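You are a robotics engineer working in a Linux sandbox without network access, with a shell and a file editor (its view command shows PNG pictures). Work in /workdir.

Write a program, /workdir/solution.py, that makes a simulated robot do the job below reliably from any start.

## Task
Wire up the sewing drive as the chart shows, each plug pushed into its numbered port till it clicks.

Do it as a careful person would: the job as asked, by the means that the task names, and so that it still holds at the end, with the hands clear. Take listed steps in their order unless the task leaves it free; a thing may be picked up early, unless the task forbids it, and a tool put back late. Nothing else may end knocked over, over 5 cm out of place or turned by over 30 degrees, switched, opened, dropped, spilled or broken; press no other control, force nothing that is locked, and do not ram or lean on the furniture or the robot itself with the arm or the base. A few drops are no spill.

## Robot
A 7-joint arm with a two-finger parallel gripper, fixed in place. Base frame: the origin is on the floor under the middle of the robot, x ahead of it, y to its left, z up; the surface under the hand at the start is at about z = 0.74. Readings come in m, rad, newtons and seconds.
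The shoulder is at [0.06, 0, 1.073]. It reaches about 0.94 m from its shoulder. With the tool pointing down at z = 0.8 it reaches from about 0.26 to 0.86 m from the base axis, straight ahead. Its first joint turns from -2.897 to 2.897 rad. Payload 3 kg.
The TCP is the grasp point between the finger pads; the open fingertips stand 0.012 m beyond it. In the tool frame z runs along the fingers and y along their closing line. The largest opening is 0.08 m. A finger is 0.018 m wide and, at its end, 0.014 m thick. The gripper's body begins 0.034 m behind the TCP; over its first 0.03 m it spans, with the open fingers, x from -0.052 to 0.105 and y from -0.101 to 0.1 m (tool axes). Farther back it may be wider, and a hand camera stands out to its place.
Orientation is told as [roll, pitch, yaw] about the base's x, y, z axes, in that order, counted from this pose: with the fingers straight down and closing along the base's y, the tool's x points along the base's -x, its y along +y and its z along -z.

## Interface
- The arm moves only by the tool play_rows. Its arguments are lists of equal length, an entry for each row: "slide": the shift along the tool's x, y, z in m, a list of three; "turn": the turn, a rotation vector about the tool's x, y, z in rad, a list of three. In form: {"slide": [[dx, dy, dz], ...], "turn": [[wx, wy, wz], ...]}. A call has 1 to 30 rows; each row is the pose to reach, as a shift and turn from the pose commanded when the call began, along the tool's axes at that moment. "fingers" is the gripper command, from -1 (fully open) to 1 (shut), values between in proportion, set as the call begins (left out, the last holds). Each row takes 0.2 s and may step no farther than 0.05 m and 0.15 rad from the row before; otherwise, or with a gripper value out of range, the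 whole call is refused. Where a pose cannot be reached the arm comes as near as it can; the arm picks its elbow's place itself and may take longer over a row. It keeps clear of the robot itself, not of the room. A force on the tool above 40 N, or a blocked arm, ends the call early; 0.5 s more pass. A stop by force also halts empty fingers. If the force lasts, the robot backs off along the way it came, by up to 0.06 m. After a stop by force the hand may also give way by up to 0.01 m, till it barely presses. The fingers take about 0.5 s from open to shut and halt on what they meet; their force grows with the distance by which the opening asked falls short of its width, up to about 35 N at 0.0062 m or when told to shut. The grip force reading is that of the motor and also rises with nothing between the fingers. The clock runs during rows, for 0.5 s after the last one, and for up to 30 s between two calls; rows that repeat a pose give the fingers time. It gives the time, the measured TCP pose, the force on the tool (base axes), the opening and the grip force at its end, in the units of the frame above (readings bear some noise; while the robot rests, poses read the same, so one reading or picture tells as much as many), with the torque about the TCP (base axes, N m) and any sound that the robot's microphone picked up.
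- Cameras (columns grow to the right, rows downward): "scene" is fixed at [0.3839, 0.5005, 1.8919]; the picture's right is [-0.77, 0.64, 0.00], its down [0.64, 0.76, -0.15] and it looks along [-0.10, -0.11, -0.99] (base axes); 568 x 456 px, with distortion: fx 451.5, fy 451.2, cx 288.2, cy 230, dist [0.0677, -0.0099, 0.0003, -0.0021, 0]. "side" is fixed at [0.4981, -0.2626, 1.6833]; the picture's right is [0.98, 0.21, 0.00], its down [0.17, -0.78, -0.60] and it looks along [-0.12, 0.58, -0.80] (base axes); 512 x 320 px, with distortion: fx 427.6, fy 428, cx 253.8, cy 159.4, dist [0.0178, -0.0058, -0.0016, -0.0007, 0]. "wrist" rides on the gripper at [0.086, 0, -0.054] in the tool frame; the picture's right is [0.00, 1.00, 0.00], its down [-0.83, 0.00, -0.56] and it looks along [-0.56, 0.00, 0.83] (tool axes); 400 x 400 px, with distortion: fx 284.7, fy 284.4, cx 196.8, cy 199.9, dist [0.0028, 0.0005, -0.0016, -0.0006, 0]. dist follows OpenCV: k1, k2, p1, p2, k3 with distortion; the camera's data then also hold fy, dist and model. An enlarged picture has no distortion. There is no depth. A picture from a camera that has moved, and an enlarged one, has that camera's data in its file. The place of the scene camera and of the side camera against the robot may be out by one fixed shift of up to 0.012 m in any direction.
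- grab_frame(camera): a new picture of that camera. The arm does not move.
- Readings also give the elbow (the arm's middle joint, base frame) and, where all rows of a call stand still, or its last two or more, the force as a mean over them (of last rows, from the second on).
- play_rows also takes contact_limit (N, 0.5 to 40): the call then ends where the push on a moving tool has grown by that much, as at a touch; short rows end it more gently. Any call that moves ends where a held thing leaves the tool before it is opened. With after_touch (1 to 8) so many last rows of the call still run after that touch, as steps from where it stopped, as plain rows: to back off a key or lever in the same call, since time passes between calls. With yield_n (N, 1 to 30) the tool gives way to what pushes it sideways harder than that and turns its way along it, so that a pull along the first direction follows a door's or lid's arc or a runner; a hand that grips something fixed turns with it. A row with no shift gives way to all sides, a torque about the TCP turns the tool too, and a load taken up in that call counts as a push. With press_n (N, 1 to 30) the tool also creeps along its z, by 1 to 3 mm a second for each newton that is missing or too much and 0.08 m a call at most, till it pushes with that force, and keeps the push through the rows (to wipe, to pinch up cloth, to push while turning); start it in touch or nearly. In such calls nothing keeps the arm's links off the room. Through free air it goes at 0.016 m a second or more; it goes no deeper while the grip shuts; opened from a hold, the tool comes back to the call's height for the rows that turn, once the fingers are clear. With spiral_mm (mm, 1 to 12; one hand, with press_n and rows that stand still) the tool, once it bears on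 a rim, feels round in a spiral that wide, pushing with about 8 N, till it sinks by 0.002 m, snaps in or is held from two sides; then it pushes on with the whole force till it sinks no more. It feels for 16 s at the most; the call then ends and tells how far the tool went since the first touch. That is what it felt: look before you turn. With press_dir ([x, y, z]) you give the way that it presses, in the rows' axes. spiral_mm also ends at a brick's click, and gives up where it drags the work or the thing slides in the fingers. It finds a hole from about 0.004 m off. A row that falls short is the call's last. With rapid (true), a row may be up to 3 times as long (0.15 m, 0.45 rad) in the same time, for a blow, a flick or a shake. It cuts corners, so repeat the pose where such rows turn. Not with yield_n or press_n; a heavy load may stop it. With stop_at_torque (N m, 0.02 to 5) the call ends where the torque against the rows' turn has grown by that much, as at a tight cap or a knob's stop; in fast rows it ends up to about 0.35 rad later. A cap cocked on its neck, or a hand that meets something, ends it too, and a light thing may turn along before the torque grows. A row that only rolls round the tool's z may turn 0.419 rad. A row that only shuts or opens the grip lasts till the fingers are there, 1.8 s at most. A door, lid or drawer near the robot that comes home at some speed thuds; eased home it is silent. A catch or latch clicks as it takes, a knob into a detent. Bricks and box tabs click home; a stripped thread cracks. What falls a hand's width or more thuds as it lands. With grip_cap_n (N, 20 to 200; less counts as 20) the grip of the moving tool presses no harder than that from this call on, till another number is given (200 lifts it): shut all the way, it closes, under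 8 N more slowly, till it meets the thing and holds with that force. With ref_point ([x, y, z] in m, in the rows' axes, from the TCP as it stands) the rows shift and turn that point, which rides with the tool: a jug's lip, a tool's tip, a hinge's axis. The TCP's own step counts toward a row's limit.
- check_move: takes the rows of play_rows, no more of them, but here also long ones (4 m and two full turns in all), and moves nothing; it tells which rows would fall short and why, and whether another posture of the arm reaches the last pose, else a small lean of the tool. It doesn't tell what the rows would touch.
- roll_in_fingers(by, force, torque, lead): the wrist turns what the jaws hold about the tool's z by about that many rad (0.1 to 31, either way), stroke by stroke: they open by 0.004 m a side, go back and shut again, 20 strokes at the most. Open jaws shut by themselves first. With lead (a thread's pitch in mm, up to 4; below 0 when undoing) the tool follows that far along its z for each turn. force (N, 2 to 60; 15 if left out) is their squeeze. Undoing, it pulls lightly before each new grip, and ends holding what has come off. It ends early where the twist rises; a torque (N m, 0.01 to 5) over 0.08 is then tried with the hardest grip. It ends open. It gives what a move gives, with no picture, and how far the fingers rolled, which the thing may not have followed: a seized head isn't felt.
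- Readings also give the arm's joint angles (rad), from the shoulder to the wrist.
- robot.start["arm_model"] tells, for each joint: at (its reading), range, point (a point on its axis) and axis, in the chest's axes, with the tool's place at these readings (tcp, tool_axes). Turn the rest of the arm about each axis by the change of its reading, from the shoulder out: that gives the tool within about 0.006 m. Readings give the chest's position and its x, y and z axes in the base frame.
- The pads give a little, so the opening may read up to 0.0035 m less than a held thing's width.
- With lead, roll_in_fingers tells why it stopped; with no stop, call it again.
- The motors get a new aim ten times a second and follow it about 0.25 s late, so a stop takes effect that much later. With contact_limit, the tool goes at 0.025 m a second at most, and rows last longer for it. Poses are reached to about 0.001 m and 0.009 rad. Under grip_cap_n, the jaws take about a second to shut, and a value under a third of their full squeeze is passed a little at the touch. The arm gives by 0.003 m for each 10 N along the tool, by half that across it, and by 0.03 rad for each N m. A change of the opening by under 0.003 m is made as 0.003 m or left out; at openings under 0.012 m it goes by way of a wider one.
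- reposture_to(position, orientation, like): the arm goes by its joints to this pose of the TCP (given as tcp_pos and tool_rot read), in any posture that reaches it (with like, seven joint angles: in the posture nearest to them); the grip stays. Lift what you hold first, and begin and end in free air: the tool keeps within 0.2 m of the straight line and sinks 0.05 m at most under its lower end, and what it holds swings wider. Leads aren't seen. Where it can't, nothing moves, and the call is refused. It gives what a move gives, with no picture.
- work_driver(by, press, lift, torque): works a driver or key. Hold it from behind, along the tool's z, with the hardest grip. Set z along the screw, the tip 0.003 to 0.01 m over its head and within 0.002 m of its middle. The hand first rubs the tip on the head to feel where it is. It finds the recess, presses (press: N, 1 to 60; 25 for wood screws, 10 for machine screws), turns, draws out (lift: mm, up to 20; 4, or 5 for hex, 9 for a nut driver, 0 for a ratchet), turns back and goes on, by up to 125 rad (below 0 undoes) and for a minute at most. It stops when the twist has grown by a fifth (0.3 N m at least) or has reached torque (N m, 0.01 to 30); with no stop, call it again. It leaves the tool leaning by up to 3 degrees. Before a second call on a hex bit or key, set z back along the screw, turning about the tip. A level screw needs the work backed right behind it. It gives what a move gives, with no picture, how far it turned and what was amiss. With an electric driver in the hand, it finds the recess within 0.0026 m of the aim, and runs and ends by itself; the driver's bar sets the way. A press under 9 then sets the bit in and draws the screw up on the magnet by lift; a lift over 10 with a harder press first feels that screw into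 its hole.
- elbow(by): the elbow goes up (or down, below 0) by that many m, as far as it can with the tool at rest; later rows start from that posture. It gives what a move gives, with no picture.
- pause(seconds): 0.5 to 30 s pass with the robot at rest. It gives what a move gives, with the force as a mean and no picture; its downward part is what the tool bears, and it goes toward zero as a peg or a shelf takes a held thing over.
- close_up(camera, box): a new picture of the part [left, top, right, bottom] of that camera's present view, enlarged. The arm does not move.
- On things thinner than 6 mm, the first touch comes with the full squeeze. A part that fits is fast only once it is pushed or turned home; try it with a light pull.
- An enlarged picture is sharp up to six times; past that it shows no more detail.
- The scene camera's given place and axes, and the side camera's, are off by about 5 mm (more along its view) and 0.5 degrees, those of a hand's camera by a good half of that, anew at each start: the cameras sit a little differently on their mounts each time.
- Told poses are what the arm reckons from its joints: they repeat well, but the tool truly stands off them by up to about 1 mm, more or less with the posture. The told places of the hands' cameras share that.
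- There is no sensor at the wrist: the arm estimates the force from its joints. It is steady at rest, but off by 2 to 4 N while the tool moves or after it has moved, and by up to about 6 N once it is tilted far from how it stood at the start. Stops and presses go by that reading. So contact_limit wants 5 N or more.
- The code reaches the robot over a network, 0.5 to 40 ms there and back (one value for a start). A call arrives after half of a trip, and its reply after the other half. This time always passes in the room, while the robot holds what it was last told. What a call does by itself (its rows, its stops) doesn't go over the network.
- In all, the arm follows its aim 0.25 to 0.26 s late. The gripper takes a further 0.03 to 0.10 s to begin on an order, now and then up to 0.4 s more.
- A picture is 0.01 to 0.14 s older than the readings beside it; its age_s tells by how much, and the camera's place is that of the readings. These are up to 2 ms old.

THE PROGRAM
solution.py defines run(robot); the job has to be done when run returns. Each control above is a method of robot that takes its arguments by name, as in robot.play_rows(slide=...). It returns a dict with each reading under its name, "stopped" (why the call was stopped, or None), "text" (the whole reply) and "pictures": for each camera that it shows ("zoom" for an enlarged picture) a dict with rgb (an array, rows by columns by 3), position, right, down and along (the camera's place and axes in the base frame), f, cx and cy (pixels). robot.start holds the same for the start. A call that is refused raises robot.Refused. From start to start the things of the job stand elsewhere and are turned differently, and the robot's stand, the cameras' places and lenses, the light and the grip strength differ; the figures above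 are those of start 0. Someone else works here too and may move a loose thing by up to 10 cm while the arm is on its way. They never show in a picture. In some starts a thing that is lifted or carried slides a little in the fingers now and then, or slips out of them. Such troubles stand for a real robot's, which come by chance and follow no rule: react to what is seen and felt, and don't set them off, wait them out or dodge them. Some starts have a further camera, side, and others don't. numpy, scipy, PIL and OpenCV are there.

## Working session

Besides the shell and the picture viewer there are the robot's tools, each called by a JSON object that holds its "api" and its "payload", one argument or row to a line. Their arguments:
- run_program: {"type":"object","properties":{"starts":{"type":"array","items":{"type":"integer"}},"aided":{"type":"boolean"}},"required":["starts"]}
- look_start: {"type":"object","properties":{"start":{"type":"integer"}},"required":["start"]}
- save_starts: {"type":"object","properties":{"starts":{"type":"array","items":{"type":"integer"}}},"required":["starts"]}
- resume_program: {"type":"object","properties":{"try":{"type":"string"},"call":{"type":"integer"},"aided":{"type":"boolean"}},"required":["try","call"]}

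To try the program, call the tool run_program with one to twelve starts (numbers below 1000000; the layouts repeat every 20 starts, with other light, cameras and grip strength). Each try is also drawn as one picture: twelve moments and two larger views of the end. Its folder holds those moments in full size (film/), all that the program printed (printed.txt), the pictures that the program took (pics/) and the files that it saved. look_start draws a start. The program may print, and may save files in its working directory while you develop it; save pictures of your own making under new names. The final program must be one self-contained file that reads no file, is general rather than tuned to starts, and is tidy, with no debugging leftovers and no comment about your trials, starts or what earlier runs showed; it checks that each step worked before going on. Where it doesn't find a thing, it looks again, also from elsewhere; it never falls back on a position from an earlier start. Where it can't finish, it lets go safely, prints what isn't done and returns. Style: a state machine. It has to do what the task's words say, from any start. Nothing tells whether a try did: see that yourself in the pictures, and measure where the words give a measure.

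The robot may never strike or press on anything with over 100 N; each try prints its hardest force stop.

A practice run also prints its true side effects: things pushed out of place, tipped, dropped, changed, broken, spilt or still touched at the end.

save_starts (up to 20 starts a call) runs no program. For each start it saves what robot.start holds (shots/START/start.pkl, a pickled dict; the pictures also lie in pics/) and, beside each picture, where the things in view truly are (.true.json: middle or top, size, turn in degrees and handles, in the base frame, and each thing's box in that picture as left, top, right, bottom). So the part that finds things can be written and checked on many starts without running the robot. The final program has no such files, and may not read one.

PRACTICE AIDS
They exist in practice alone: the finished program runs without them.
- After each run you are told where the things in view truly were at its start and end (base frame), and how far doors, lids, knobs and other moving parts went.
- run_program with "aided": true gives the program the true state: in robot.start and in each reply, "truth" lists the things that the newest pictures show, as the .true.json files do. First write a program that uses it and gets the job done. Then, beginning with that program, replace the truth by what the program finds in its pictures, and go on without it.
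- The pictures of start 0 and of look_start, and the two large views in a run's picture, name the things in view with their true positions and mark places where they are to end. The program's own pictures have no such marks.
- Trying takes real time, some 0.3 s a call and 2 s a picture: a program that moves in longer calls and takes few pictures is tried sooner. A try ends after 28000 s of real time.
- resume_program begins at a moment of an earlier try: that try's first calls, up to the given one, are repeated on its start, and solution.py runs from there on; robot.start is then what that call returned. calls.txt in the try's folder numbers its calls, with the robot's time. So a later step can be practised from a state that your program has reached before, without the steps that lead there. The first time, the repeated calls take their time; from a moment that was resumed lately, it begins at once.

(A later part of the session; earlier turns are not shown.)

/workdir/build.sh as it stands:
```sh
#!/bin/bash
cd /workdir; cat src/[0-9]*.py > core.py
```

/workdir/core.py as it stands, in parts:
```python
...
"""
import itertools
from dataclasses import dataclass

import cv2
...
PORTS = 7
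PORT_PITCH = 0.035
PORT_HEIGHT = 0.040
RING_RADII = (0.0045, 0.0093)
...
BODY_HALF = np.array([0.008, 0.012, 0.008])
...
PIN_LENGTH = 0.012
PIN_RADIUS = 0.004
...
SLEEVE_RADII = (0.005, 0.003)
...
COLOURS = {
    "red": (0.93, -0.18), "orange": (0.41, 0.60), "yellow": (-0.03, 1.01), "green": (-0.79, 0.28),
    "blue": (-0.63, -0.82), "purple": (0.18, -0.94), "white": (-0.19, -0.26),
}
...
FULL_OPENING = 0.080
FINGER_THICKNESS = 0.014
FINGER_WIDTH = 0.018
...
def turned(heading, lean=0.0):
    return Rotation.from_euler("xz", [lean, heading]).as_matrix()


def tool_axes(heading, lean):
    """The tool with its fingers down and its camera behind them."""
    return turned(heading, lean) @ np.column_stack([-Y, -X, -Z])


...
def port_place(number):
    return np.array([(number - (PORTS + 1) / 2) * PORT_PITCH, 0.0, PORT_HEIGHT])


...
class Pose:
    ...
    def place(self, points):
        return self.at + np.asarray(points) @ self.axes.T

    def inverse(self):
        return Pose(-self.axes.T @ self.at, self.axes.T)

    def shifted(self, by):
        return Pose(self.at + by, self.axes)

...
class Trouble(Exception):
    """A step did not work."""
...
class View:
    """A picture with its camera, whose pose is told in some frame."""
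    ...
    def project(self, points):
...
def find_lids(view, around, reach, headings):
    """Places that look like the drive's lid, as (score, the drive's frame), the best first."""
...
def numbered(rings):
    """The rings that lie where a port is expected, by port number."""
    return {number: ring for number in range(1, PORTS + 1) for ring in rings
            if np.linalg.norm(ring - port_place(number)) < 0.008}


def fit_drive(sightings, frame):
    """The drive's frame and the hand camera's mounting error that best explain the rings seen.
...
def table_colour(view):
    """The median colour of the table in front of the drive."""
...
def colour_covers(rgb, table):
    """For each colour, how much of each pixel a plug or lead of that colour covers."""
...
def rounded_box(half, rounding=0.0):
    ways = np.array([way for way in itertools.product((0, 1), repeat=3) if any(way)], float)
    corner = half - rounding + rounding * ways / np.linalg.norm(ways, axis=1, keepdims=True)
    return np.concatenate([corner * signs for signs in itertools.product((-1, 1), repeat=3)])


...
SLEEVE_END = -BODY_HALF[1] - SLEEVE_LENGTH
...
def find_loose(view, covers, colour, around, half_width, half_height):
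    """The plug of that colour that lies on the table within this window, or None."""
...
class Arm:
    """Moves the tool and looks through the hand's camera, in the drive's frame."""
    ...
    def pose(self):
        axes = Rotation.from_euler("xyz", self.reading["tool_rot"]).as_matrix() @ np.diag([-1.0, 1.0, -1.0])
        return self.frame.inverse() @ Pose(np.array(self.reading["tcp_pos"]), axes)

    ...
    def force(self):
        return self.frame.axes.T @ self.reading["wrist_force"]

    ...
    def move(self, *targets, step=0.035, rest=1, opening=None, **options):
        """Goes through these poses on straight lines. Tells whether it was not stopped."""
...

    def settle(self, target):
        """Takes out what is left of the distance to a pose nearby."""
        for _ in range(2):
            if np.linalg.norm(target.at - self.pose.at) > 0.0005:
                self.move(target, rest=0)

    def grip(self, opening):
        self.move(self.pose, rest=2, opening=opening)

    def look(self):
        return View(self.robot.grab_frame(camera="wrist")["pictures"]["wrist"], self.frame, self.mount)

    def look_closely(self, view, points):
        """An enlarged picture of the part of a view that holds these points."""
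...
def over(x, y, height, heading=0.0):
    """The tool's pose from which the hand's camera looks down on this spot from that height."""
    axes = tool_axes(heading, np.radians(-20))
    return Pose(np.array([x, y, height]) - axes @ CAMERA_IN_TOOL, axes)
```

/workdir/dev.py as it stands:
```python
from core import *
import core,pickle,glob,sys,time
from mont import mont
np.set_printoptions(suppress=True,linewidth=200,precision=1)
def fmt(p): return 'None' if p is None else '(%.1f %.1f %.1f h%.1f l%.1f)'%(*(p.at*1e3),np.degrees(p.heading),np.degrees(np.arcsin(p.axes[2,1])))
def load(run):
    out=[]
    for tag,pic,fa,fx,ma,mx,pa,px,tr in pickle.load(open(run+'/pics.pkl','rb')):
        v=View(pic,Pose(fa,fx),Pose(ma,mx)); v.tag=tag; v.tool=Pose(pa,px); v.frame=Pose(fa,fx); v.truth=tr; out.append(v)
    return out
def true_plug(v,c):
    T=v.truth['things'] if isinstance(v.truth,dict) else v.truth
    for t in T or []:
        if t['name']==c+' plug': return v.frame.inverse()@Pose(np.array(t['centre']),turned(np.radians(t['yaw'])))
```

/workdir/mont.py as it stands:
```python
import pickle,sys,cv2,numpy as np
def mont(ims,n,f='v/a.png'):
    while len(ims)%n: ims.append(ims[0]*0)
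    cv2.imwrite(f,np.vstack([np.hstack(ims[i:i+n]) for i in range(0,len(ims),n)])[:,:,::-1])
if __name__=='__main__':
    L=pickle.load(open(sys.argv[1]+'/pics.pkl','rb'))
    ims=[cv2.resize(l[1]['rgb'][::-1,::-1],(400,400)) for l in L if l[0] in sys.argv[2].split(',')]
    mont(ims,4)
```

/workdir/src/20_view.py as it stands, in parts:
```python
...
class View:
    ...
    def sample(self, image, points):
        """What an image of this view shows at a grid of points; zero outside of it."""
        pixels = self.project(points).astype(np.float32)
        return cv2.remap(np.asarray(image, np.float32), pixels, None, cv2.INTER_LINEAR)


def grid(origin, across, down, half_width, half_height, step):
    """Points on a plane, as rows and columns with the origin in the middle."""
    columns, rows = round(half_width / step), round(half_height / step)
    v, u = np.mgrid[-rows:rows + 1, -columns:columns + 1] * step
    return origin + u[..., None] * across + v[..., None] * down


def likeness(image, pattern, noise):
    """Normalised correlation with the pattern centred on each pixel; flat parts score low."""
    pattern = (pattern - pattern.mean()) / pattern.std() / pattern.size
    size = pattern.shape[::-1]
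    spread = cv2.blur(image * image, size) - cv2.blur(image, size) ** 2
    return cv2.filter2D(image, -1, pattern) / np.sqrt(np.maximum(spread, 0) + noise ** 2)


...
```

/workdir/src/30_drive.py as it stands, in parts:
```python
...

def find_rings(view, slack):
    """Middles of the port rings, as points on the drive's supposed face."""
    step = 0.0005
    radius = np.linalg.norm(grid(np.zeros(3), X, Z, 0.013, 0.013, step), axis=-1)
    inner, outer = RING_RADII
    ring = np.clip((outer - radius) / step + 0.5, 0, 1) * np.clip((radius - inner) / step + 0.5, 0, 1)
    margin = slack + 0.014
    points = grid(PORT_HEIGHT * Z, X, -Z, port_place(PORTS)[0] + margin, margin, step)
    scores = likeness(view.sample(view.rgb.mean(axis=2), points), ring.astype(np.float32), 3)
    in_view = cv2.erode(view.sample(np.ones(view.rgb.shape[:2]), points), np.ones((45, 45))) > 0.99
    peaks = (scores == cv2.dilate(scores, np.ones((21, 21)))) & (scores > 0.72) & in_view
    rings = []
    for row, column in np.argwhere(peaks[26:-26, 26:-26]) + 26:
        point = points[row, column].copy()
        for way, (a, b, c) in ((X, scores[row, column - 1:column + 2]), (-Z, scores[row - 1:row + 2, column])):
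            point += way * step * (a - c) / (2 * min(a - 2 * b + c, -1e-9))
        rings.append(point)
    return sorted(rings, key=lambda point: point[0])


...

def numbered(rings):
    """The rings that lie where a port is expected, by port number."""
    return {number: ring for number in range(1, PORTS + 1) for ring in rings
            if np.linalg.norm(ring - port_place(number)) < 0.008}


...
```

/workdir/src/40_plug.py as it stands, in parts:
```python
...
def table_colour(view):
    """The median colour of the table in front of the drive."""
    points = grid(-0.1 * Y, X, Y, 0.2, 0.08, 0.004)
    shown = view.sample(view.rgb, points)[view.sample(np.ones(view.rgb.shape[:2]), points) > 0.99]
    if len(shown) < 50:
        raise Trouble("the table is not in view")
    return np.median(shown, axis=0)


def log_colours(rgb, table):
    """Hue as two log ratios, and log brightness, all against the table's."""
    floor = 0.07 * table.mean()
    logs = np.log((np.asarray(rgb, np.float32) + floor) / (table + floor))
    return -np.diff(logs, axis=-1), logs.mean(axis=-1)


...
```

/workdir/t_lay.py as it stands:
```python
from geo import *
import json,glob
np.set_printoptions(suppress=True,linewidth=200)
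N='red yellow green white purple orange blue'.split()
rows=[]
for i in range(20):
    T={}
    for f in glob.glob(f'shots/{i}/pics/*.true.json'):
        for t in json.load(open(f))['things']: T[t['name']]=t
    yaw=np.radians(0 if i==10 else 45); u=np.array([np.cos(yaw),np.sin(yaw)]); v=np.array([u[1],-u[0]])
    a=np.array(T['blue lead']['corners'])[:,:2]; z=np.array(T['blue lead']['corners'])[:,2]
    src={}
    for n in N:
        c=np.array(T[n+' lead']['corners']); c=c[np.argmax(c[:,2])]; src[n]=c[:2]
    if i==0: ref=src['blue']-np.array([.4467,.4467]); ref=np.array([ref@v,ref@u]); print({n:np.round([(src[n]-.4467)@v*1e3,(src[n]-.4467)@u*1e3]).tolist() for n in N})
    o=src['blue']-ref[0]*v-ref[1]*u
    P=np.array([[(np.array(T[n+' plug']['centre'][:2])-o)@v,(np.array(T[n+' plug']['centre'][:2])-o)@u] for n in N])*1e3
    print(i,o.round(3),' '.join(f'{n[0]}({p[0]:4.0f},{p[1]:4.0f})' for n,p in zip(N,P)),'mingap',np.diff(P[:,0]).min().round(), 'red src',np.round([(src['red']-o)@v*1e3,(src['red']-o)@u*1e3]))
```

View /workdir/v/a.png

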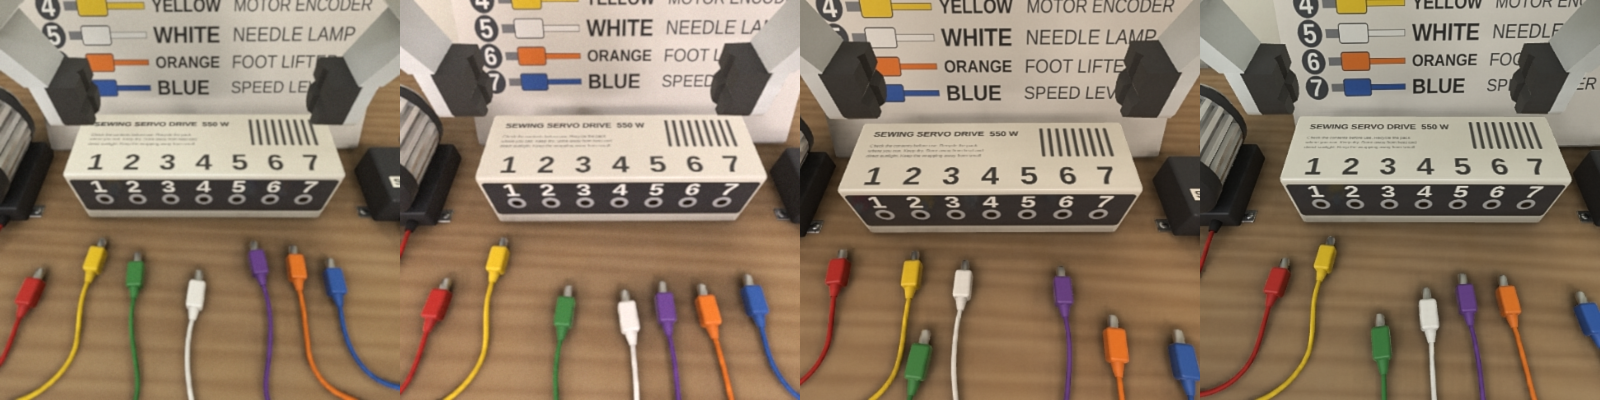

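```bash
cd /workdir && python3 t_lay.py; python3 - <<'E'
import pickle,cv2,numpy as np
from mont import mont
ims=[]
for s in (0,1,10,16):
    L=pickle.load(open(f'runs/003_start{s}/views.pkl','rb'))
    print([type(x) for x in L], [type(x) for x in L[-1][-1]])
    def find(o):
        if isinstance(o,dict):
            if 'rgb' in o: return o
            for v in o.values():
                r=find(v)
                if r: return r
        if isinstance(o,(list,tuple)):
            for v in o[::-1]:
                r=find(v)
                if r: return r
    ims.append(np.ascontiguousarray(find(L)['rgb'][::-1,::-1]))
mont(ims,4)
E
```

```text
{'red': [-225.0, -12.0], 'yellow': [-275.0, -13.0], 'green': [-355.0, -12.0], 'white': [-430.0, -12.0], 'purple': [415.0, -13.0], 'orange': [325.0, -12.0], 'blue': [225.0, -12.0]}
0 [0.447 0.447] r(-169, -88) y(-113, -55) g( -69, -71) w(  -7, -90) p(  56, -58) o(  94, -63) b( 130, -77) mingap 36.0 red src [-225.  -12.]
1 [0.553 0.482] r(-172, -91) y(-124, -48) g( -52, -99) w(   6,-103) p(  40, -96) o(  78, -98) b( 124, -89) mingap 34.0 red src [-225.  -12.]
2 [0.482 0.411] r(-147,-106) y(-113, -90) g( -69, -78) w(   8, -81) p(  52, -60) o( 114, -57) b( 174, -97) mingap 34.0 red src [-225.  -12.]
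3 [0.553 0.482] r(-151,-120) y( -87, -78) g( -34, -59) w(  12,-122) p(  47, -54) o( 101,-111) b( 139, -99) mingap 35.0 red src [-225.  -12.]
4 [0.517 0.447] r(-150, -65) y(-114, -84) g( -59, -77) w(  12, -71) p(  47, -93) o(  83, -60) b( 171, -56) mingap 35.0 red src [-225.  -12.]
5 [0.553 0.482] r(-124, -75) y( -83, -71) g( -34, -73) w(   5,-116) p(  66, -58) o( 115, -54) b( 141,-123) mingap 25.0 red src [-225.  -12.]
6 [0.588 0.376] r(-126,-104) y( -83, -58) g( -36, -51) w(  -7,-120) p(   5, -48) o(  76, -52) b( 125,-111) mingap 12.0 red src [-225.  -12.]
7 [0.553 0.482] r(-148,-113) y( -92, -80) g( -45, -89) w(  13, -89) p(  54,-122) o( 116, -52) b( 158, -97) mingap 41.0 red src [-226.  -13.]
8 [0.553 0.411] r(-133, -63) y( -95, -63) g( -60,-120) w( -14, -79) p(  24,-114) o( 117, -95) b( 171, -90) mingap 35.0 red src [-225.  -12.]
9 [0.553 0.482] r(-156, -92) y(-109,-123) g( -71,-120) w(   3, -63) p(  42, -76) o(  78, -82) b( 139, -73) mingap 35.0 red src [-226.  -13.]
10 [0.681 0.05 ] r(-151, -46) y( -78, -48) g( -59,-122) w( -27, -58) p(  68, -65) o( 107,-110) b( 161,-122) mingap 19.0 red src [-225.  -12.]
11 [0.447 0.447] r(-141,-114) y( -94,-115) g( -55,-101) w(   3, -99) p(  37, -91) o(  86, -89) b( 122, -89) mingap 35.0 red src [-225.  -12.]
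12 [0.482 0.411] r(-163, -71) y(-115, -98) g( -34, -55) w(   1, -69) p(  46,-113) o(  84, -89) b( 153, -75) mingap 35.0 red src [-225.  -12.]
13 [0.553 0.411] r(-137,-111) y( -93, -70) g( -50, -88) w(  -1, -92) p(  40,-101) o(  88, -52) b( 139,-100) mingap 41.0 red src [-225.  -12.]
14 [0.588 0.376] r(-135, -75) y( -98,-106) g( -42,-117) w(   1, -83) p(  71,-106) o( 107, -93) b( 144, -84) mingap 36.0 red src [-225.  -12.]
15 [0.447 0.447] r(-165, -64) y(-108, -64) g( -58, -62) w(  -4,-101) p(  34,-108) o( 115,-101) b( 164, -45) mingap 38.0 red src [-225.  -12.]
16 [0.553 0.482] r(-144, -70) y(-100, -45) g( -40,-123) w(   2, -99) p(  39, -85) o(  78, -87) b( 149,-102) mingap 37.0 red src [-225.  -12.]
17 [0.553 0.411] r(-146,-102) y( -82, -94) g( -37,-104) w(   9, -60) p(  47, -93) o(  91,-105) b( 127, -63) mingap 35.0 red src [-225.  -12.]
18 [0.518 0.447] r(-138, -79) y( -93, -70) g( -54, -65) w( -15, -88) p(  43, -50) o(  93,-113) b( 131, -91) mingap 37.0 red src [-226.  -13.]
19 [0.447 0.447] r(-134,-118) y( -98, -50) g( -47, -96) w(   3, -59) p(  42, -63) o(  93, -48) b( 134, -47) mingap 36.0 red src [-225.  -12.]
[<class 'numpy.ndarray'>, <class 'numpy.float64'>, <class 'list'>] [<class 'dict'>, <class 'dict'>]
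[<class 'numpy.ndarray'>, <class 'numpy.float64'>, <class 'list'>] [<class 'dict'>, <class 'dict'>]
[<class 'numpy.ndarray'>, <class 'numpy.float64'>, <class 'list'>] [<class 'dict'>, <class 'dict'>]
[<class 'numpy.ndarray'>, <class 'numpy.float64'>, <class 'list'>] [<class 'dict'>, <class 'dict'>]
```

View /workdir/v/a.png

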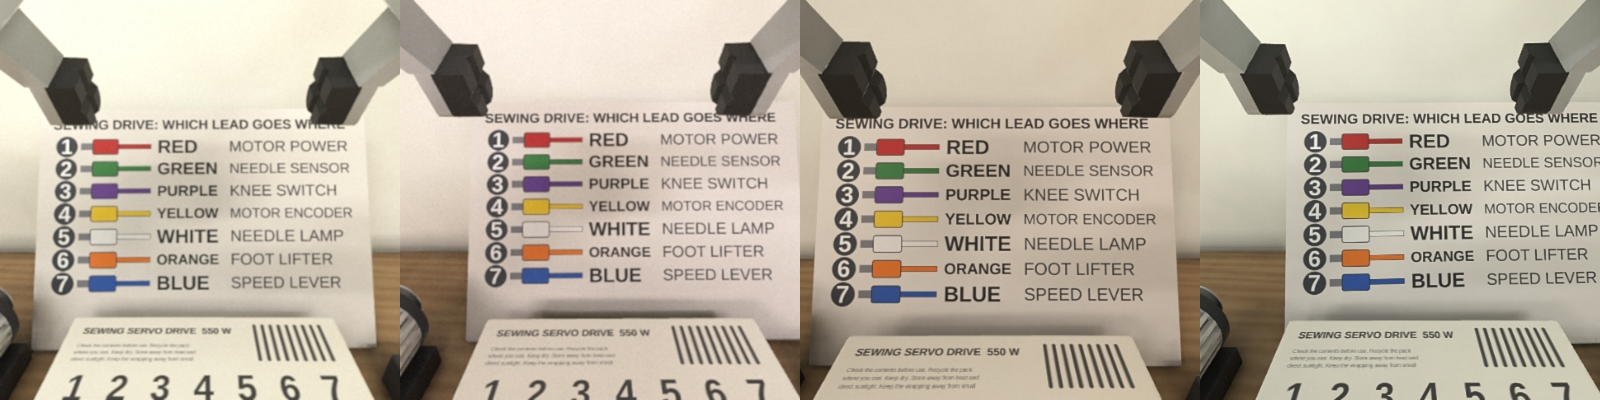

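```bash
cd /workdir && cat > t_plan.py <<'E'
from dev import *
import json
N='red yellow green white purple orange blue'.split()
PORT=dict(red=1,green=2,purple=3,yellow=4,white=5,orange=6,blue=7)
def layout(i):
    T={}
    for f in glob.glob(f'shots/{i}/pics/*.true.json'):
        for t in json.load(open(f))['things']: T[t['name']]=t
    h=np.radians(-90 if i%20==10 else -45); R=turned(h)
    c=np.array(T['blue lead']['corners']); s=c[np.argmax(c[:,2])]
    o=s-R@np.array([.225,-.012,0]); o[2]=.74; F=Pose(o,R)
    return {n:F.inverse()@Pose(np.array(T[n+' plug']['centre']),turned(np.radians(T[n+' plug']['yaw']))) for n in N}
def gap(p,half):
    d=np.abs(p)-half
    return np.linalg.norm(np.maximum(d,0),axis=-1)+np.minimum(d.max(axis=-1),0)
ys=np.arange(-.023,.0241,.001)
OUT=np.array([(s*np.interp(y,[-.023,-.0121,-.012,.012,.0121,.024],[.003,.006,.008,.008,.004,.004]),y,0) for y in ys for s in(-1,0,1)])
def lead(n,p):
    x=port_place(PORT[n])[0]; y=np.arange(-.035,-.15,-.002)
    return np.c_[x+(p.at[0]-x)*np.interp(-y,[.05,.08,.125,.16],[0,.08,.45,1]),y,0*y]
if __name__=='__main__':
  for i in range(20):
    L=layout(i); solid={}; thr={}
    for a,b in itertools.permutations(N,2):
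        inv=L[a].inverse()
        solid[a,b]=gap(inv.place(L[b].place(OUT))[:,:2]+[0,.003],np.array([.025,.010])).min()
        P=lead(b,L[b]); q=inv.place(P)[:,:2]+[0,.003]
        push=np.maximum(-gap(q,np.array([.029,.03])),0)
        push=np.where(np.abs(q[:,1])<.015,np.maximum(.029-np.abs(q[:,0]),0),0)
        thr[a,b]=push.max()
    def cost(o): return sum((thr[b,a]*1e3)**2*np.interp(-L[b].at[1],[.045,.09],[3,1])+1e3*(solid[a,b]<0.001) for a,b in itertools.combinations(o,2))
    o=min(itertools.permutations(N),key=cost)
    print(i,''.join(n[0] for n in o),'| tight:',' '.join(f'{a[0]}<{b[0]}:{v*1e3:.0f}' for (a,b),v in solid.items() if v<.002),'| push:',' '.join(f'{a[0]}>{b[0]}:{thr[b,a]*1e3:.0f}@{L[b].at[1]*1e3:.0f}' for a,b in itertools.combinations(o,2) if thr[b,a]>0))
E
python3 t_plan.py
```

```text
0 gwyrpob | tight:  | push: w>p:9@-58
1 gyrpwob | tight: w<p:0 p<w:0 | push: p>w:17@-103
2 gpwyrob | tight: r<y:0 y<r:0 | push: p>w:5@-81
3 yrgwpob | tight:  | push: y>g:1@-59 w>p:17@-54
4 gpwyrob | tight: r<y:2 w<p:1 | push: 
5 wyrgpob | tight:  | push: y>g:9@-73
6 gwpyrob | tight:  | push: g>y:16@-58 w>p:0@-48
7 gwyrpob | tight:  | push: g>y:5@-80 w>p:2@-122
8 gwyrpob | tight:  | push: g>y:4@-63 w>p:27@-114
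9 gpwyrob | tight: p<o:1 o<p:1 | push: 
10 wyrgpob | tight:  | push: y>g:21@-122
11 gpwyrob | tight: w<p:1 p<w:1 | push: g>y:1@-115 p>w:19@-98
12 gpwyrob | tight: g<w:1 w<g:1 | push: p>w:2@-69
13 wyrgpob | tight:  | push: w>p:19@-100 y>g:4@-88
14 gwyrpob | tight: o<b:2 b<o:2 | push: 
15 gwyrpob | tight:  | push: w>p:21@-108
16 gpwyrob | tight:  | push: p>w:19@-99
17 gpwyrob | tight:  | push: g>y:15@-94
18 gpwyrob | tight:  | push: g>y:6@-70 p>w:29@-88
19 gpwyrob | tight:  | push: g>y:2@-49
```

```bash
cd /workdir && python3 - <<'E'
import re
s=open('src/30_drive.py').read()
a=s.index('def find_rings'); b=s.index('def numbered')
s=s[:a]+'''def find_rings(view, slack):
    """Middles of the port rings, as points on the drive's supposed face."""
    step = 0.0005
    margin = slack + 0.014
    face = grid(PORT_HEIGHT * Z, X, -Z, port_place(PORTS)[0] + margin, margin, step)
    return find_marks(view, face, ring_pattern(*RING_RADII, 0.013, step), 0.72)


'''+s[b:]
open('src/30_drive.py','w').write(s)
s=open('src/20_view.py').read()
s=s.rstrip()+'''


def ring_pattern(inner, outer, half_width, step):
    radius = np.linalg.norm(grid(np.zeros(3), X, Y, half_width, half_width, step), axis=-1)
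    return np.float32(np.clip((outer - radius) / step + 0.5, 0, 1) * np.clip((radius - inner) / step + 0.5, 0, 1))


def find_marks(view, plane, pattern, least):
    """The points on a grid where the picture is at least that much like the pattern."""
    size = len(pattern)
    scores = likeness(view.sample(view.rgb.mean(axis=2), plane), pattern, 3)
    in_view = cv2.erode(view.shows(plane).astype(np.uint8), np.ones(pattern.shape), borderValue=0) > 0
    peaks = (scores == cv2.dilate(scores, np.ones((size // 2 | 1,) * 2))) & (scores > least) & in_view
    ways = plane[0, 1] - plane[0, 0], plane[1, 0] - plane[0, 0]
    marks = []
    for row, column in np.argwhere(peaks):
        lines = scores[row, column - 1:column + 2], scores[row - 1:row + 2, column]
        marks.append(plane[row, column] + sum(way * (a - c) / (2 * min(a - 2 * b + c, -1e-9))
                                              for way, (a, b, c) in zip(ways, lines)))
    return marks


def whole_rows(marks, pitch, slack):
    """Rows of a mark for each port, evenly spaced by this vector to within that share of it."""
    length = np.linalg.norm(pitch)
    for first, last in itertools.permutations(marks, 2):
        if np.linalg.norm((last - first) / (PORTS - 1) - pitch) < slack * length:
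            misses = np.linalg.norm(np.linspace(first, last, PORTS)[:, None] - np.array(marks), axis=-1)
            if misses.min(axis=1).max() < slack * length:
                yield {number + 1: marks[index] for number, index in enumerate(misses.argmin(axis=1))}


'''
s=s.replace('''        return cv2.remap(np.asarray(image, np.float32), pixels, None, cv2.INTER_LINEAR)
''','''        return cv2.remap(np.asarray(image, np.float32), pixels, None, cv2.INTER_LINEAR)

    def shows(self, points):
        return self.sample(np.ones(self.rgb.shape[:2]), points) > 0.99
''')
open('src/20_view.py','w').write(s)
s=open('src/40_plug.py').read()
s=s.replace("[view.sample(np.ones(view.rgb.shape[:2]), points) > 0.99]","[view.shows(points)]")
open('src/40_plug.py','w').write(s)
E
cat > src/50_chart.py <<'E'
# ---------------------------------------------------------------- the chart

CHART_MIDDLE = np.array([0.0, 0.19, 0.14])
CHART_DOWN = -turned(0.0, np.radians(55))[:, 1]
CHART_PITCH = 0.029


def chart_wiring(view):
    """The port number of each colour, from the plugs drawn beside the chart's numbered discs; or None."""
    step = 0.0015
    sheet = grid(CHART_MIDDLE, X, CHART_DOWN, 0.28, 0.22, step)
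    discs = find_marks(view, sheet, -ring_pattern(0.005, 0.0125, 0.0165, step), 0.45)
    for column in whole_rows(discs, CHART_PITCH * CHART_DOWN, 0.3):
        pitch = np.linalg.norm(column[PORTS] - column[1]) / (PORTS - 1)
        hues = []
        for disc in column.values():
            swatch = view.sample(view.rgb, grid(disc + 1.7 * pitch * X, X, CHART_DOWN, 0.006, 0.004, step))
            around = view.sample(view.rgb, grid(disc + 2.8 * pitch * X, X, CHART_DOWN, 0.008, pitch / 2, step))
            paper = np.percentile(around, 70, axis=(0, 1))
            hues.append(log_colours(np.median(swatch, axis=(0, 1)), paper)[0])
        typical = np.array(list(COLOURS.values())) - COLOURS["white"]
        misses = np.linalg.norm(np.array(hues)[:, None] - typical, axis=-1)
        rows, colours = linear_sum_assignment(misses)
        print(np.round(hues,2).tolist(), misses[rows, colours].round(2), pitch, column[1], column[7])
        if misses[rows, colours].max() < 0.5:
            return {list(COLOURS)[colour]: int(row) + 1 for row, colour in zip(rows, colours)}
    return None


E
./build.sh; cat > t_chart.py <<'E'
from dev import *
np.set_printoptions(precision=3)
for s in (0,1,10,16):
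    L=pickle.load(open(f'runs/003_start{s}/views.pkl','rb'))
    print(L[0],L[1],L[2][-1][0].keys() if s==0 else '', L[2][-1][1].keys() if s==0 else '')
E
python3 t_chart.py; cat t2.py | head -30
```

```text
[0.445 0.445 0.   ] 0.7853981633974492 dict_keys(['stopped', 'text', 't', 'tcp_pos', 'tool_rot', 'wrist_force', 'torque', 'width', 'grip_force', 'joint angles', 'elbow', "joints allow a turn about the tool's z of", 'chest position', 'chest axes', 'truth', 'pictures']) dict_keys(['stopped', 'text', 'taken', 'truth', 'pictures'])
[0.542 0.496 0.   ] 0.7853981633974492  
[0.696 0.039 0.   ] 0.0  
[0.544 0.503 0.   ] 0.7853981633974492  
from core import *
import pickle,time
np.set_printoptions(suppress=True,linewidth=200,precision=2)
H=np.radians(np.arange(0,360,4))
for i in range(0,40):
    d=pickle.load(open(f'shots/{i}/start.pkl','rb')); t=time.time(); s=f'{i}'
    for c in ('scene','side'):
        if c not in d['pictures']: continue
        L=find_lids(View(d['pictures'][c]),(0,0),1.0,H); b=L[0]
        sec=[l for l in L if np.linalg.norm(l[1].at-b[1].at)>.05][0]
        s+=f' {c} {b[0]:.2f} ({sec[0]:.2f}) {b[1].at[:2]*1e3} {np.degrees(b[1].heading):.0f}'
    print(s,round(time.time()-t,1))
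```

```bash
cd /workdir && cat > t_chart.py <<'E'
from dev import *
np.set_printoptions(precision=3)
for s in (0,1,10,16):
    L=pickle.load(open(f'runs/003_start{s}/views.pkl','rb'))
    F=Pose(np.array([*L[0][:2],.74]),turned(L[1]-np.pi/2))
    v=View(L[2][0][1]['pictures']['wrist'],F)
    rows=list(whole_rows(find_rings(v,.025),PORT_PITCH*X,.15)); print(len(rows),rows[0][4])
    v=View(L[2][-1][1]['pictures']['wrist'],F)
    print(chart_wiring(v))
    sheet = grid(CHART_MIDDLE, X, CHART_DOWN, 0.28, 0.22, .0015)
    print([len(find_marks(v, sheet, -ring_pattern(0.005, 0.0125, 0.0165, .0015), t)) for t in (.3,.4,.45,.5,.55,.6,.7)])
E
python3 t_chart.py
```

```text
1 [0.001 0.    0.039]
[[0.8899999856948853, -0.019999999552965164], [-0.5, 0.38999998569488525], [0.2800000011920929, -0.6000000238418579], [0.11999999731779099, 1.0], [-0.009999999776482582, -0.019999999552965164], [0.5299999713897705, 0.6299999952316284], [-0.38999998569488525, -0.550000011920929]] [0.25 0.18 0.12 0.27 0.03 0.24 0.05] 0.0290018197227475 [-0.178  0.243  0.216] [-0.169  0.144  0.074]
{'red': 1, 'green': 2, 'purple': 3, 'yellow': 4, 'white': 5, 'orange': 6, 'blue': 7}
[183, 65, 34, 19, 18, 7, 1]
1 [0.018 0.    0.033]
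[[0.9300000071525574, -0.009999999776482582], [-0.550000011920929, 0.41999998688697815], [0.28999999165534973, -0.6399999856948853], [0.12999999523162842, 1.0099999904632568], [-0.009999999776482582, -0.019999999552965164], [0.5299999713897705, 0.6000000238418579], [-0.3700000047683716, -0.5400000214576721]] [0.21 0.13 0.09 0.26 0.02 0.27 0.07] 0.02898913605183537 [-0.136  0.246  0.22 ] [-0.13   0.146  0.078]
{'red': 1, 'green': 2, 'purple': 3, 'yellow': 4, 'white': 5, 'orange': 6, 'blue': 7}
[166, 60, 29, 20, 19, 6, 1]Traceback (most recent call last):
  File "/workdir/t_chart.py", line 7, in <module>
    rows=list(whole_rows(find_rings(v,.025),PORT_PITCH*X,.15)); print(len(rows),rows[0][4])
                                                                                ~~~~^^^
IndexError: list index out of range
```

```bash
cd /workdir && sed -i 's/typical = np.array(list(COLOURS.values())) - COLOURS\["white"\]/typical = PRINT_STRENGTH * (np.array(list(COLOURS.values())) - COLOURS["white"])/; s/^CHART_PITCH = 0.029/CHART_PITCH = 0.029\nPRINT_STRENGTH = 0.8/; s/print(np.round(hues,2).tolist(), /print(/' src/50_chart.py && ./build.sh && cat > t_chart.py <<'E'
from dev import *
np.set_printoptions(precision=3)
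for s in (0,1,10,16):
    L=pickle.load(open(f'runs/003_start{s}/views.pkl','rb'))
    F=Pose(np.array([*L[0][:2],.74]),turned(L[1]-np.pi/2))
    p=L[2][0][1]['pictures']['wrist']
    F=find_lids(View(p),F.at,.25,F.heading+np.radians(np.arange(-9,10,1.5)))[0][1]
    v=View(p,F)
    rows=list(whole_rows(find_rings(v,.025),PORT_PITCH*X,.15)); print(len(rows),rows[0][4])
    for d in [(0,0,0,0),(.05,.05,0,.15),(-.05,-.06,0,-.2)]:
        v=View(L[2][-1][1]['pictures']['wrist'],F@Pose(np.array(d[:3]),turned(d[3])))
        print(chart_wiring(v))
E
python3 t_chart.py
```

```text
1 [0.001 0.    0.042]
[0.08 0.04 0.06 0.02 0.03 0.08 0.11] 0.028958766606059148 [-0.177  0.244  0.217] [-0.169  0.145  0.075]
{'red': 1, 'green': 2, 'purple': 3, 'yellow': 4, 'white': 5, 'orange': 6, 'blue': 7}
[0.09 0.04 0.06 0.03 0.03 0.09 0.1 ] 0.03015842843106807 [-0.2    0.241  0.213] [-0.207  0.138  0.065]
{'red': 1, 'green': 2, 'purple': 3, 'yellow': 4, 'white': 5, 'orange': 6, 'blue': 7}
[0.08 0.05 0.05 0.03 0.03 0.17 0.11] 0.026679435709932142 [-0.166  0.249  0.224] [-0.139  0.158  0.095]
{'red': 1, 'green': 2, 'purple': 3, 'yellow': 4, 'white': 5, 'orange': 6, 'blue': 7}
1 [-0.001  0.     0.041]
[0.08 0.07 0.09 0.01 0.02 0.1  0.09] 0.028638533744610093 [-0.153  0.247  0.221] [-0.146  0.148  0.08 ]
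{'red': 1, 'green': 2, 'purple': 3, 'yellow': 4, 'white': 5, 'orange': 6, 'blue': 7}
[0.08 0.06 0.09 0.02 0.02 0.13 0.09] 0.030235710319100616 [-0.175  0.244  0.217] [-0.183  0.14   0.069]
{'red': 1, 'green': 2, 'purple': 3, 'yellow': 4, 'white': 5, 'orange': 6, 'blue': 7}
[0.08 0.06 0.08 0.04 0.02 0.23 0.08] 0.02607200559188849 [-0.144  0.252  0.229] [-0.119  0.163  0.102]
{'red': 1, 'green': 2, 'purple': 3, 'yellow': 4, 'white': 5, 'orange': 6, 'blue': 7}
1 [0.001 0.    0.041]
[0.08 0.05 0.06 0.02 0.03 0.08 0.12] 0.02952551410769208 [-0.175  0.246  0.219] [-0.167  0.144  0.074]
{'red': 1, 'green': 2, 'purple': 3, 'yellow': 4, 'white': 5, 'orange': 6, 'blue': 7}
[0.08 0.04 0.06 0.03 0.03 0.08 0.11] 0.03106235142408822 [-0.199  0.244  0.217] [-0.207  0.137  0.064]
{'red': 1, 'green': 2, 'purple': 3, 'yellow': 4, 'white': 5, 'orange': 6, 'blue': 7}
[0.08 0.05 0.06 0.03 0.03 0.14 0.11] 0.027006759606353434 [-0.163  0.25   0.226] [-0.136  0.159  0.095]
{'red': 1, 'green': 2, 'purple': 3, 'yellow': 4, 'white': 5, 'orange': 6, 'blue': 7}
1 [0.    0.    0.042]
[0.09 0.06 0.09 0.04 0.02 0.08 0.13] 0.029396275150917736 [-0.131  0.247  0.221] [-0.123  0.146  0.076]
{'red': 1, 'green': 2, 'purple': 3, 'yellow': 4, 'white': 5, 'orange': 6, 'blue': 7}
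None
[0.08 0.06 0.08 0.02 0.03 0.22 0.11] 0.026447687583940376 [-0.123  0.253  0.229] [-0.097  0.163  0.101]
{'red': 1, 'green': 2, 'purple': 3, 'yellow': 4, 'white': 5, 'orange': 6, 'blue': 7}
```

```bash
cd /workdir && sed -i '/print(misses/d' src/50_chart.py && cat > src/60_plan.py <<'E'
# ---------------------------------------------------------------- room for the fingers

GRASP_LEAN = np.radians(12)
GRASP_HEIGHT = 0.0185       # of the TCP: the fingertips stay above leads that lie on the table
SWEEP_HEIGHT = 0.0325       # the fingertips are above a loose plug, but below a seated plug's lead
HOVER_HEIGHT = 0.075
CARRY_HEIGHT = 0.085
NEAREST_GRASP = -0.044      # any nearer, and the hand's body meets the drive

FOOTPRINT = np.array([
    (side * radius, y, 0.0) for side in (-1, 0, 1)
    for first, last, radius in ((SLEEVE_END, -BODY_HALF[1], SLEEVE_RADII[1] + 0.001),
                                (-BODY_HALF[1], BODY_HALF[1], BODY_HALF[0]),
                                (BODY_HALF[1], BODY_HALF[1] + PIN_LENGTH, PIN_RADIUS))
    for y in np.linspace(first, last, 7)])


def room_for(fingers, points, half_width, half_length=FINGER_WIDTH / 2):
    """How far these points keep from a rectangle at the fingers' pose, seen from above; below zero inside."""
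    beyond = np.abs(fingers.inverse().place(points)[:, :2]) - (half_width, half_length)
    gaps = np.linalg.norm(np.maximum(beyond, 0), axis=1) + np.minimum(beyond.max(axis=1), 0)
    return gaps.min(initial=1.0)


def footprints(plugs):
    return np.array([plug.place(FOOTPRINT) for plug in plugs]).reshape(-1, 3)


def choose_grasp(plug, neighbours):
    """The fingers' pose and opening that keep best off the plug and its neighbours, with the room left."""
    obstacles = footprints(neighbours)
    options = []
    for back, side, opening in itertools.product((0.003, 0.005, 0.0015), (0, 0.001, -0.001), (0.022, 0.0205)):
        fingers = plug @ Pose(side * X - back * Y, np.eye(3))
        room = min(opening / 2 - BODY_HALF[0] - abs(side),
                   room_for(fingers, obstacles, opening / 2 + FINGER_THICKNESS))
        options.append((round(room, 4), fingers, opening))
    return max(options, key=lambda option: option[0])


def lead_when_seated(plug, number):
    """Roughly where this loose plug's lead will hang once the plug is in that port."""
    back = np.arange(0.035, 0.15, 0.003)
    x = port_place(number)[0]
    swing = np.interp(back, (0.05, 0.08, 0.125, 0.16), (0.0, 0.08, 0.45, 1.0))
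    return np.column_stack([x + swing * (plug.at[0] - x), -back, np.zeros_like(back)])


def best_order(loose, wiring):
    """The order in which plugs hem each other in least, and the fewest leads come to hang over loose ones."""
    cost = {}
    for first, later in itertools.permutations(loose, 2):
        lead = loose[later].inverse().place(lead_when_seated(loose[first], wiring[first]))
        overhang = max(0.029 - np.abs(lead[np.abs(lead[:, 1]) < 0.016, 0]).min(initial=1.0), 0.0)
        stiffness = np.interp(-loose[later].at[1], (0.045, 0.09), (3.0, 1.0))
        squeeze = max(0.002 - choose_grasp(loose[first], [loose[later]])[0], 0.0)
        cost[first, later] = stiffness * overhang ** 2 + 100 * squeeze ** 2
    return min(itertools.permutations(loose), key=lambda order: sum(map(cost.get, itertools.combinations(order, 2))))


def hanging_leads(view, covers, seated, around):
    """Points near that place where the leads of seated plugs hang in the air."""
    found = [np.zeros((0, 3))]
    for colour, number in seated.items():
        points = grid(around, X, Y, 0.075, 0.06, 0.0015)
        reach = np.linalg.norm((points - port_place(number))[..., :2], axis=-1)
        points[..., 2] = np.interp(reach, (0.04, 0.06, 0.09, 0.15), (0.040, 0.038, 0.031, 0.004))
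        found.append(points[(view.sample(covers[colour], points) > 0.6) & (points[..., 2] > 0.012)
                            & (points[..., 1] < -0.025)])
    return np.concatenate(found)


def way_in(fingers, hanging):
    """Where the shut fingers can come down between hanging leads, so as to slide over the plug from there."""
    def merit(entry):
        room = room_for(entry, hanging, FINGER_THICKNESS)
        return min(room, 0.005) - 0.1 * np.linalg.norm(entry.at - fingers.at)

    offsets = grid(np.zeros(3), X, Y, 0.044, 0.016, 0.002).reshape(-1, 3)
    entries = [fingers @ Pose(offset, np.eye(3)) for offset in offsets]
    return max([fingers] + [entry for entry in entries if entry.at[1] < NEAREST_GRASP], key=merit)


def tool_at(fingers, height, lean=GRASP_LEAN):
    return Pose(np.array([*fingers.at[:2], height]), tool_axes(fingers.heading, lean))


E
cat > src/80_job.py <<'E'


# ---------------------------------------------------------------- the job

SHUT = 0.0
GRIPPED = (0.0135, 0.0170)  # the openings read with a plug's body between the pads
TOUCH = 7.0
PUSH = 25.0
TRIES = 7


def home(number):
    return Pose(port_place(number) - BODY_HALF[1] * Y, np.eye(3))


class Job:
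    """A state machine: each state is a method that returns the next, or raises Trouble."""

    def __init__(self, robot):
        self.robot = robot
        self.arm = Arm(robot)
        self.wiring = {}
        self.seated = {}
        self.loose = {}
        self.tries = Counter()
        self.table = None
        self.colour = None
        self.grasp = None
        self.held = None

    def run(self):
        state = self.find_drive
        while state:
            try:
                state = state()
            except (Trouble, self.robot.Refused) as trouble:
                print(f"{state.__name__} {self.colour or ''}: {trouble}")
                state = self.let_go

    def look_down(self, x, y, height, heading=0.0):
        self.arm.travel(over(x, y, height, heading), opening=FULL_OPENING)
        view = self.arm.look()
        if self.table is None:
            self.table = table_colour(view)
        return view, colour_covers(view.rgb, self.table)

    def find_drive(self):
        arm = self.arm
        view = View(self.robot.start["pictures"]["scene"])
        arm.frame = find_lids(view, (0, 0), 1.0, np.radians(np.arange(0, 360, 5)))[0][1]
        return self.measure_drive

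    def measure_drive(self):
        arm = self.arm
        first = Pose(np.array([0, -0.09, 0.23]), tool_axes(0, 0))
        arm.travel(first.shifted((arm.pose.at[2] - first.at[2]) * Z), first)
        picture = arm.look().picture
        headings = arm.frame.heading + np.radians(np.arange(-9, 10, 1.5))
        arm.frame = find_lids(View(picture), arm.frame.at, 0.25, headings)[0][1]
        view = View(picture, arm.frame)
        rings = next(whole_rows(find_rings(view, 0.025), PORT_PITCH * X, 0.15), None)
        sightings = []
        for x, y, z, heading, lean in ((0.04, -0.06, 0.16, 40, 0), (-0.04, -0.06, 0.16, -40, 0),
                                       (0, -0.07, 0.12, 0, 25), (None,) * 5):
            sightings.append((view.picture, np.array([port_place(number) for number in rings]),
                              view.project(np.array(list(rings.values())))))
            arm.frame, arm.mount, misfit = fit_drive(sightings, arm.frame)
            if x is None:
                break
            arm.travel(Pose(np.array([x, y, z]), tool_axes(np.radians(heading), np.radians(lean))))
            view = arm.look()
            rings = numbered(find_rings(view, 0.01))
        return self.read_chart

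    def read_chart(self):
        for x, y, z in ((0, -0.02, 0.31), (-0.08, -0.05, 0.31), (0.08, -0.05, 0.31), (0, -0.1, 0.33)):
            self.arm.travel(Pose(np.array([x, y, z]), tool_axes(0, np.radians(30))))
            self.wiring = chart_wiring(self.arm.look())
            if self.wiring:
                print("chart:", ", ".join(f"{number} {colour}" for colour, number in self.wiring.items()))
                return self.survey
        raise Trouble("the chart can't be read")

    def survey(self):
        view, covers = self.look_down(0, -0.12, 0.36)
        wanted = [colour for colour in self.wiring if colour not in self.seated]
        self.loose = {colour: plug for colour in wanted
                      if (plug := find_loose(view, covers, colour, (0, -0.12), 0.25, 0.12))}
        order = [colour for colour in best_order(self.loose, self.wiring) if self.tries[colour] < TRIES]
        if not order:
            return self.inspect
        self.colour = order[0]
        self.tries[self.colour] += 1
        return self.pick

    def pick(self):
        arm = self.arm
        plug = self.loose.pop(self.colour)
        view, covers = self.look_down(*plug.at[:2], 0.18, plug.heading)
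        plug = find_loose(view, covers, self.colour, plug.at, 0.04, 0.04)
        if plug is None:
            raise Trouble("the plug is no longer there")
        neighbours = [find_loose(view, covers, colour, other.at, 0.03, 0.03) or other
                      for colour, other in self.loose.items() if np.linalg.norm(other.at - plug.at) < 0.065]
        room, fingers, opening = choose_grasp(plug, neighbours)
        entry = way_in(fingers, hanging_leads(view, covers, self.seated, plug.at))
        self.grasp = tool_at(fingers, GRASP_HEIGHT)
        arm.travel(tool_at(entry, HOVER_HEIGHT), opening=SHUT)
        arm.feel(tool_at(entry, SWEEP_HEIGHT), tool_at(fingers, SWEEP_HEIGHT))
        arm.grip(opening)
        arm.settle(tool_at(fingers, SWEEP_HEIGHT))
        arm.feel(self.grasp)
        arm.grip(SHUT)
        if not GRIPPED[0] < arm.opening < GRIPPED[1]:
            raise Trouble(f"the fingers shut to {arm.opening:.4f} m")
        lying = Pose(fingers.place((plug.at - fingers.at) @ fingers.axes[:, 1] * Y), fingers.axes)
        self.held = self.grasp.shifted((arm.pose.at[2] - GRASP_HEIGHT) * Z).inverse() @ lying
        return self.carry

    def carry(self):
        arm = self.arm
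        ready = (home(self.wiring[self.colour]) @ self.held.inverse()).shifted(-0.018 * Y)
        arm.travel(tool_at_height(self.grasp, CARRY_HEIGHT), tool_at_height(ready.shifted(-0.008 * Y), CARRY_HEIGHT),
                   step=0.025)
        arm.travel(ready, step=0.01)
        arm.settle(ready)
        return self.insert

    def insert(self):
        arm = self.arm
        seat = home(self.wiring[self.colour]) @ self.held.inverse()
        arm.move(seat.shifted(0.003 * Y), step=0.001, rest=2, contact_limit=PUSH)
        if not arm.clicked:
            raise Trouble("no click")
        self.seated[self.colour] = self.wiring[self.colour]
        self.held = None
        return self.let_go

    def let_go(self):
        arm = self.arm
        if self.held is not None and arm.opening > 0.005:
            arm.move(arm.pose.shifted(-0.02 * Y), step=0.005)
            arm.move(tool_at_height(arm.pose, CARRY_HEIGHT), tool_at_height(self.grasp, CARRY_HEIGHT), step=0.025)
            arm.move(self.grasp, step=0.005, rest=0, contact_limit=TOUCH)
        self.held = None
        arm.move(arm.pose.shifted(0.0002 * arm.force))
        arm.grip(0.021)
        arm.move(tool_at_height(arm.pose, max(arm.pose.at[2], 0.1)), step=0.015)
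        return self.survey

    def inspect(self):
        for x in (-0.05, 0.05):
            self.look_down(x, -0.06, 0.2)
        self.look_down(0, -0.12, 0.36)
        return None


def tool_at_height(tool, height):
    return tool.shifted((height - tool.at[2]) * Z)


def run(robot):
    Job(robot).run()
E
python3 - <<'E'
s=open('/workdir/src/70_arm.py').read()
s=s.replace('''    def settle(self''','''    def travel(self, *targets, **options):
        if not self.move(*targets, **options):
            raise Trouble(self.reading["stopped"])
        if np.linalg.norm(targets[-1].at - self.pose.at) > 0.01:
            raise Trouble("the arm can't get there")

    def feel(self, *targets):
        """Goes slowly, where nothing firm should be in the way."""
        self.travel(*targets, step=0.005, rest=0, contact_limit=TOUCH)

    def settle(self''')
open('/workdir/src/70_arm.py','w').write(s)
s=open('/workdir/src/10_head.py').read()
s=s.replace("import itertools\n","import itertools\nfrom collections import Counter\n")
open('/workdir/src/10_head.py','w').write(s)
E
cat > devlog.py <<'E'


# ================= development logging (not part of the final program)
import pickle
def fmt(p): return 'None' if p is None else '(%.1f %.1f %.1f h%.1f)'%(*(p.at*1e3),np.degrees(p.heading))
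class Tap:
    def __init__(s,robot):
        s._r=robot; s.start=robot.start; s.Refused=robot.Refused; s.truth=None; s.job=None; s.pics=[]; s.out=open('out.txt','w'); s.state='';s.n=0
    def say(s,*x): print(*x,file=s.out,flush=True)
    def __getattr__(s,n):
        f=getattr(s._r,n)
        def g(**kw):
            r=f(**kw); a=s.job.arm; s.n+=1
            if r.get('pictures') and 'truth' in r: s.truth=r['truth']
            if n in('grab_frame','close_up'):
                for p in r['pictures'].values(): s.pics.append((s.state+':'+str(s.job.colour),p,a.frame.at,a.frame.axes,a.mount.at,a.mount.axes,a.pose.at,a.pose.axes,s.truth))
                s.say('   #%d pic %d'%(s.n,len(s.pics)-1), 'true',fmt(s.true_plug(s.job.colour)) if s.job.colour else '')
            elif 'tcp_pos' in r:
                old=a.reading; a.reading=r
                h=[l for l in r['text'].splitlines() if l.startswith('heard')]
                s.say('   #%d t%.0f'%(s.n,r['t']),np.round(a.pose.at*1e3,1),'F',a.force.round(1),'w%.1f'%(a.opening*1e3),*h,(r['stopped'] or '')[:150],{k:v for k,v in kw.items() if k not in('slide','turn')} or '')
                if 'spiral_mm' in kw: s.say(r['text'][:600])
                a.reading=old
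            return r
        return g
    def true_plug(s,c):
        T=s.truth['things'] if isinstance(s.truth,dict) else s.truth
        for t in T or []:
            if t['name']==c+' plug': return s.job.arm.frame.inverse()@Pose(np.array(t['centre']),turned(np.radians(t['yaw'])))
STATES='find_drive measure_drive read_chart survey pick carry aim insert let_go inspect drag reseat finish put_down'.split()
def run(robot):
    tap=Tap(robot); job=Job(tap); tap.job=job
    def wrap(name):
        f=getattr(job,name)
        def g():
            tap.state=name; tap.say(name,job.colour)
            if name in BEFORE: BEFORE[name](job,tap)
            try: return f()
            except Exception as e: tap.say('  !!',repr(e)); raise
        g.__name__=name; setattr(job,name,g)
    for name in STATES:
        if hasattr(job,name): wrap(name)
    try: job.run()
    finally: pickle.dump(tap.pics,open('pics.pkl','wb'))
BEFORE={}
def snap(job,tap):
    a=job.arm; v=a.look(); a.look_closely(v,(a.pose@job.held).place(rounded_box(np.array([.018,.024,.018])))); tap.say('   expect',fmt(a.pose@job.held))
E
cat > hook1.py <<'E'
BEFORE['carry']=snap; BEFORE['insert']=snap
E
./build.sh; cat core.py devlog.py hook1.py > solution.py; python3 -c "import solution"
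```

```text
(no output)
```

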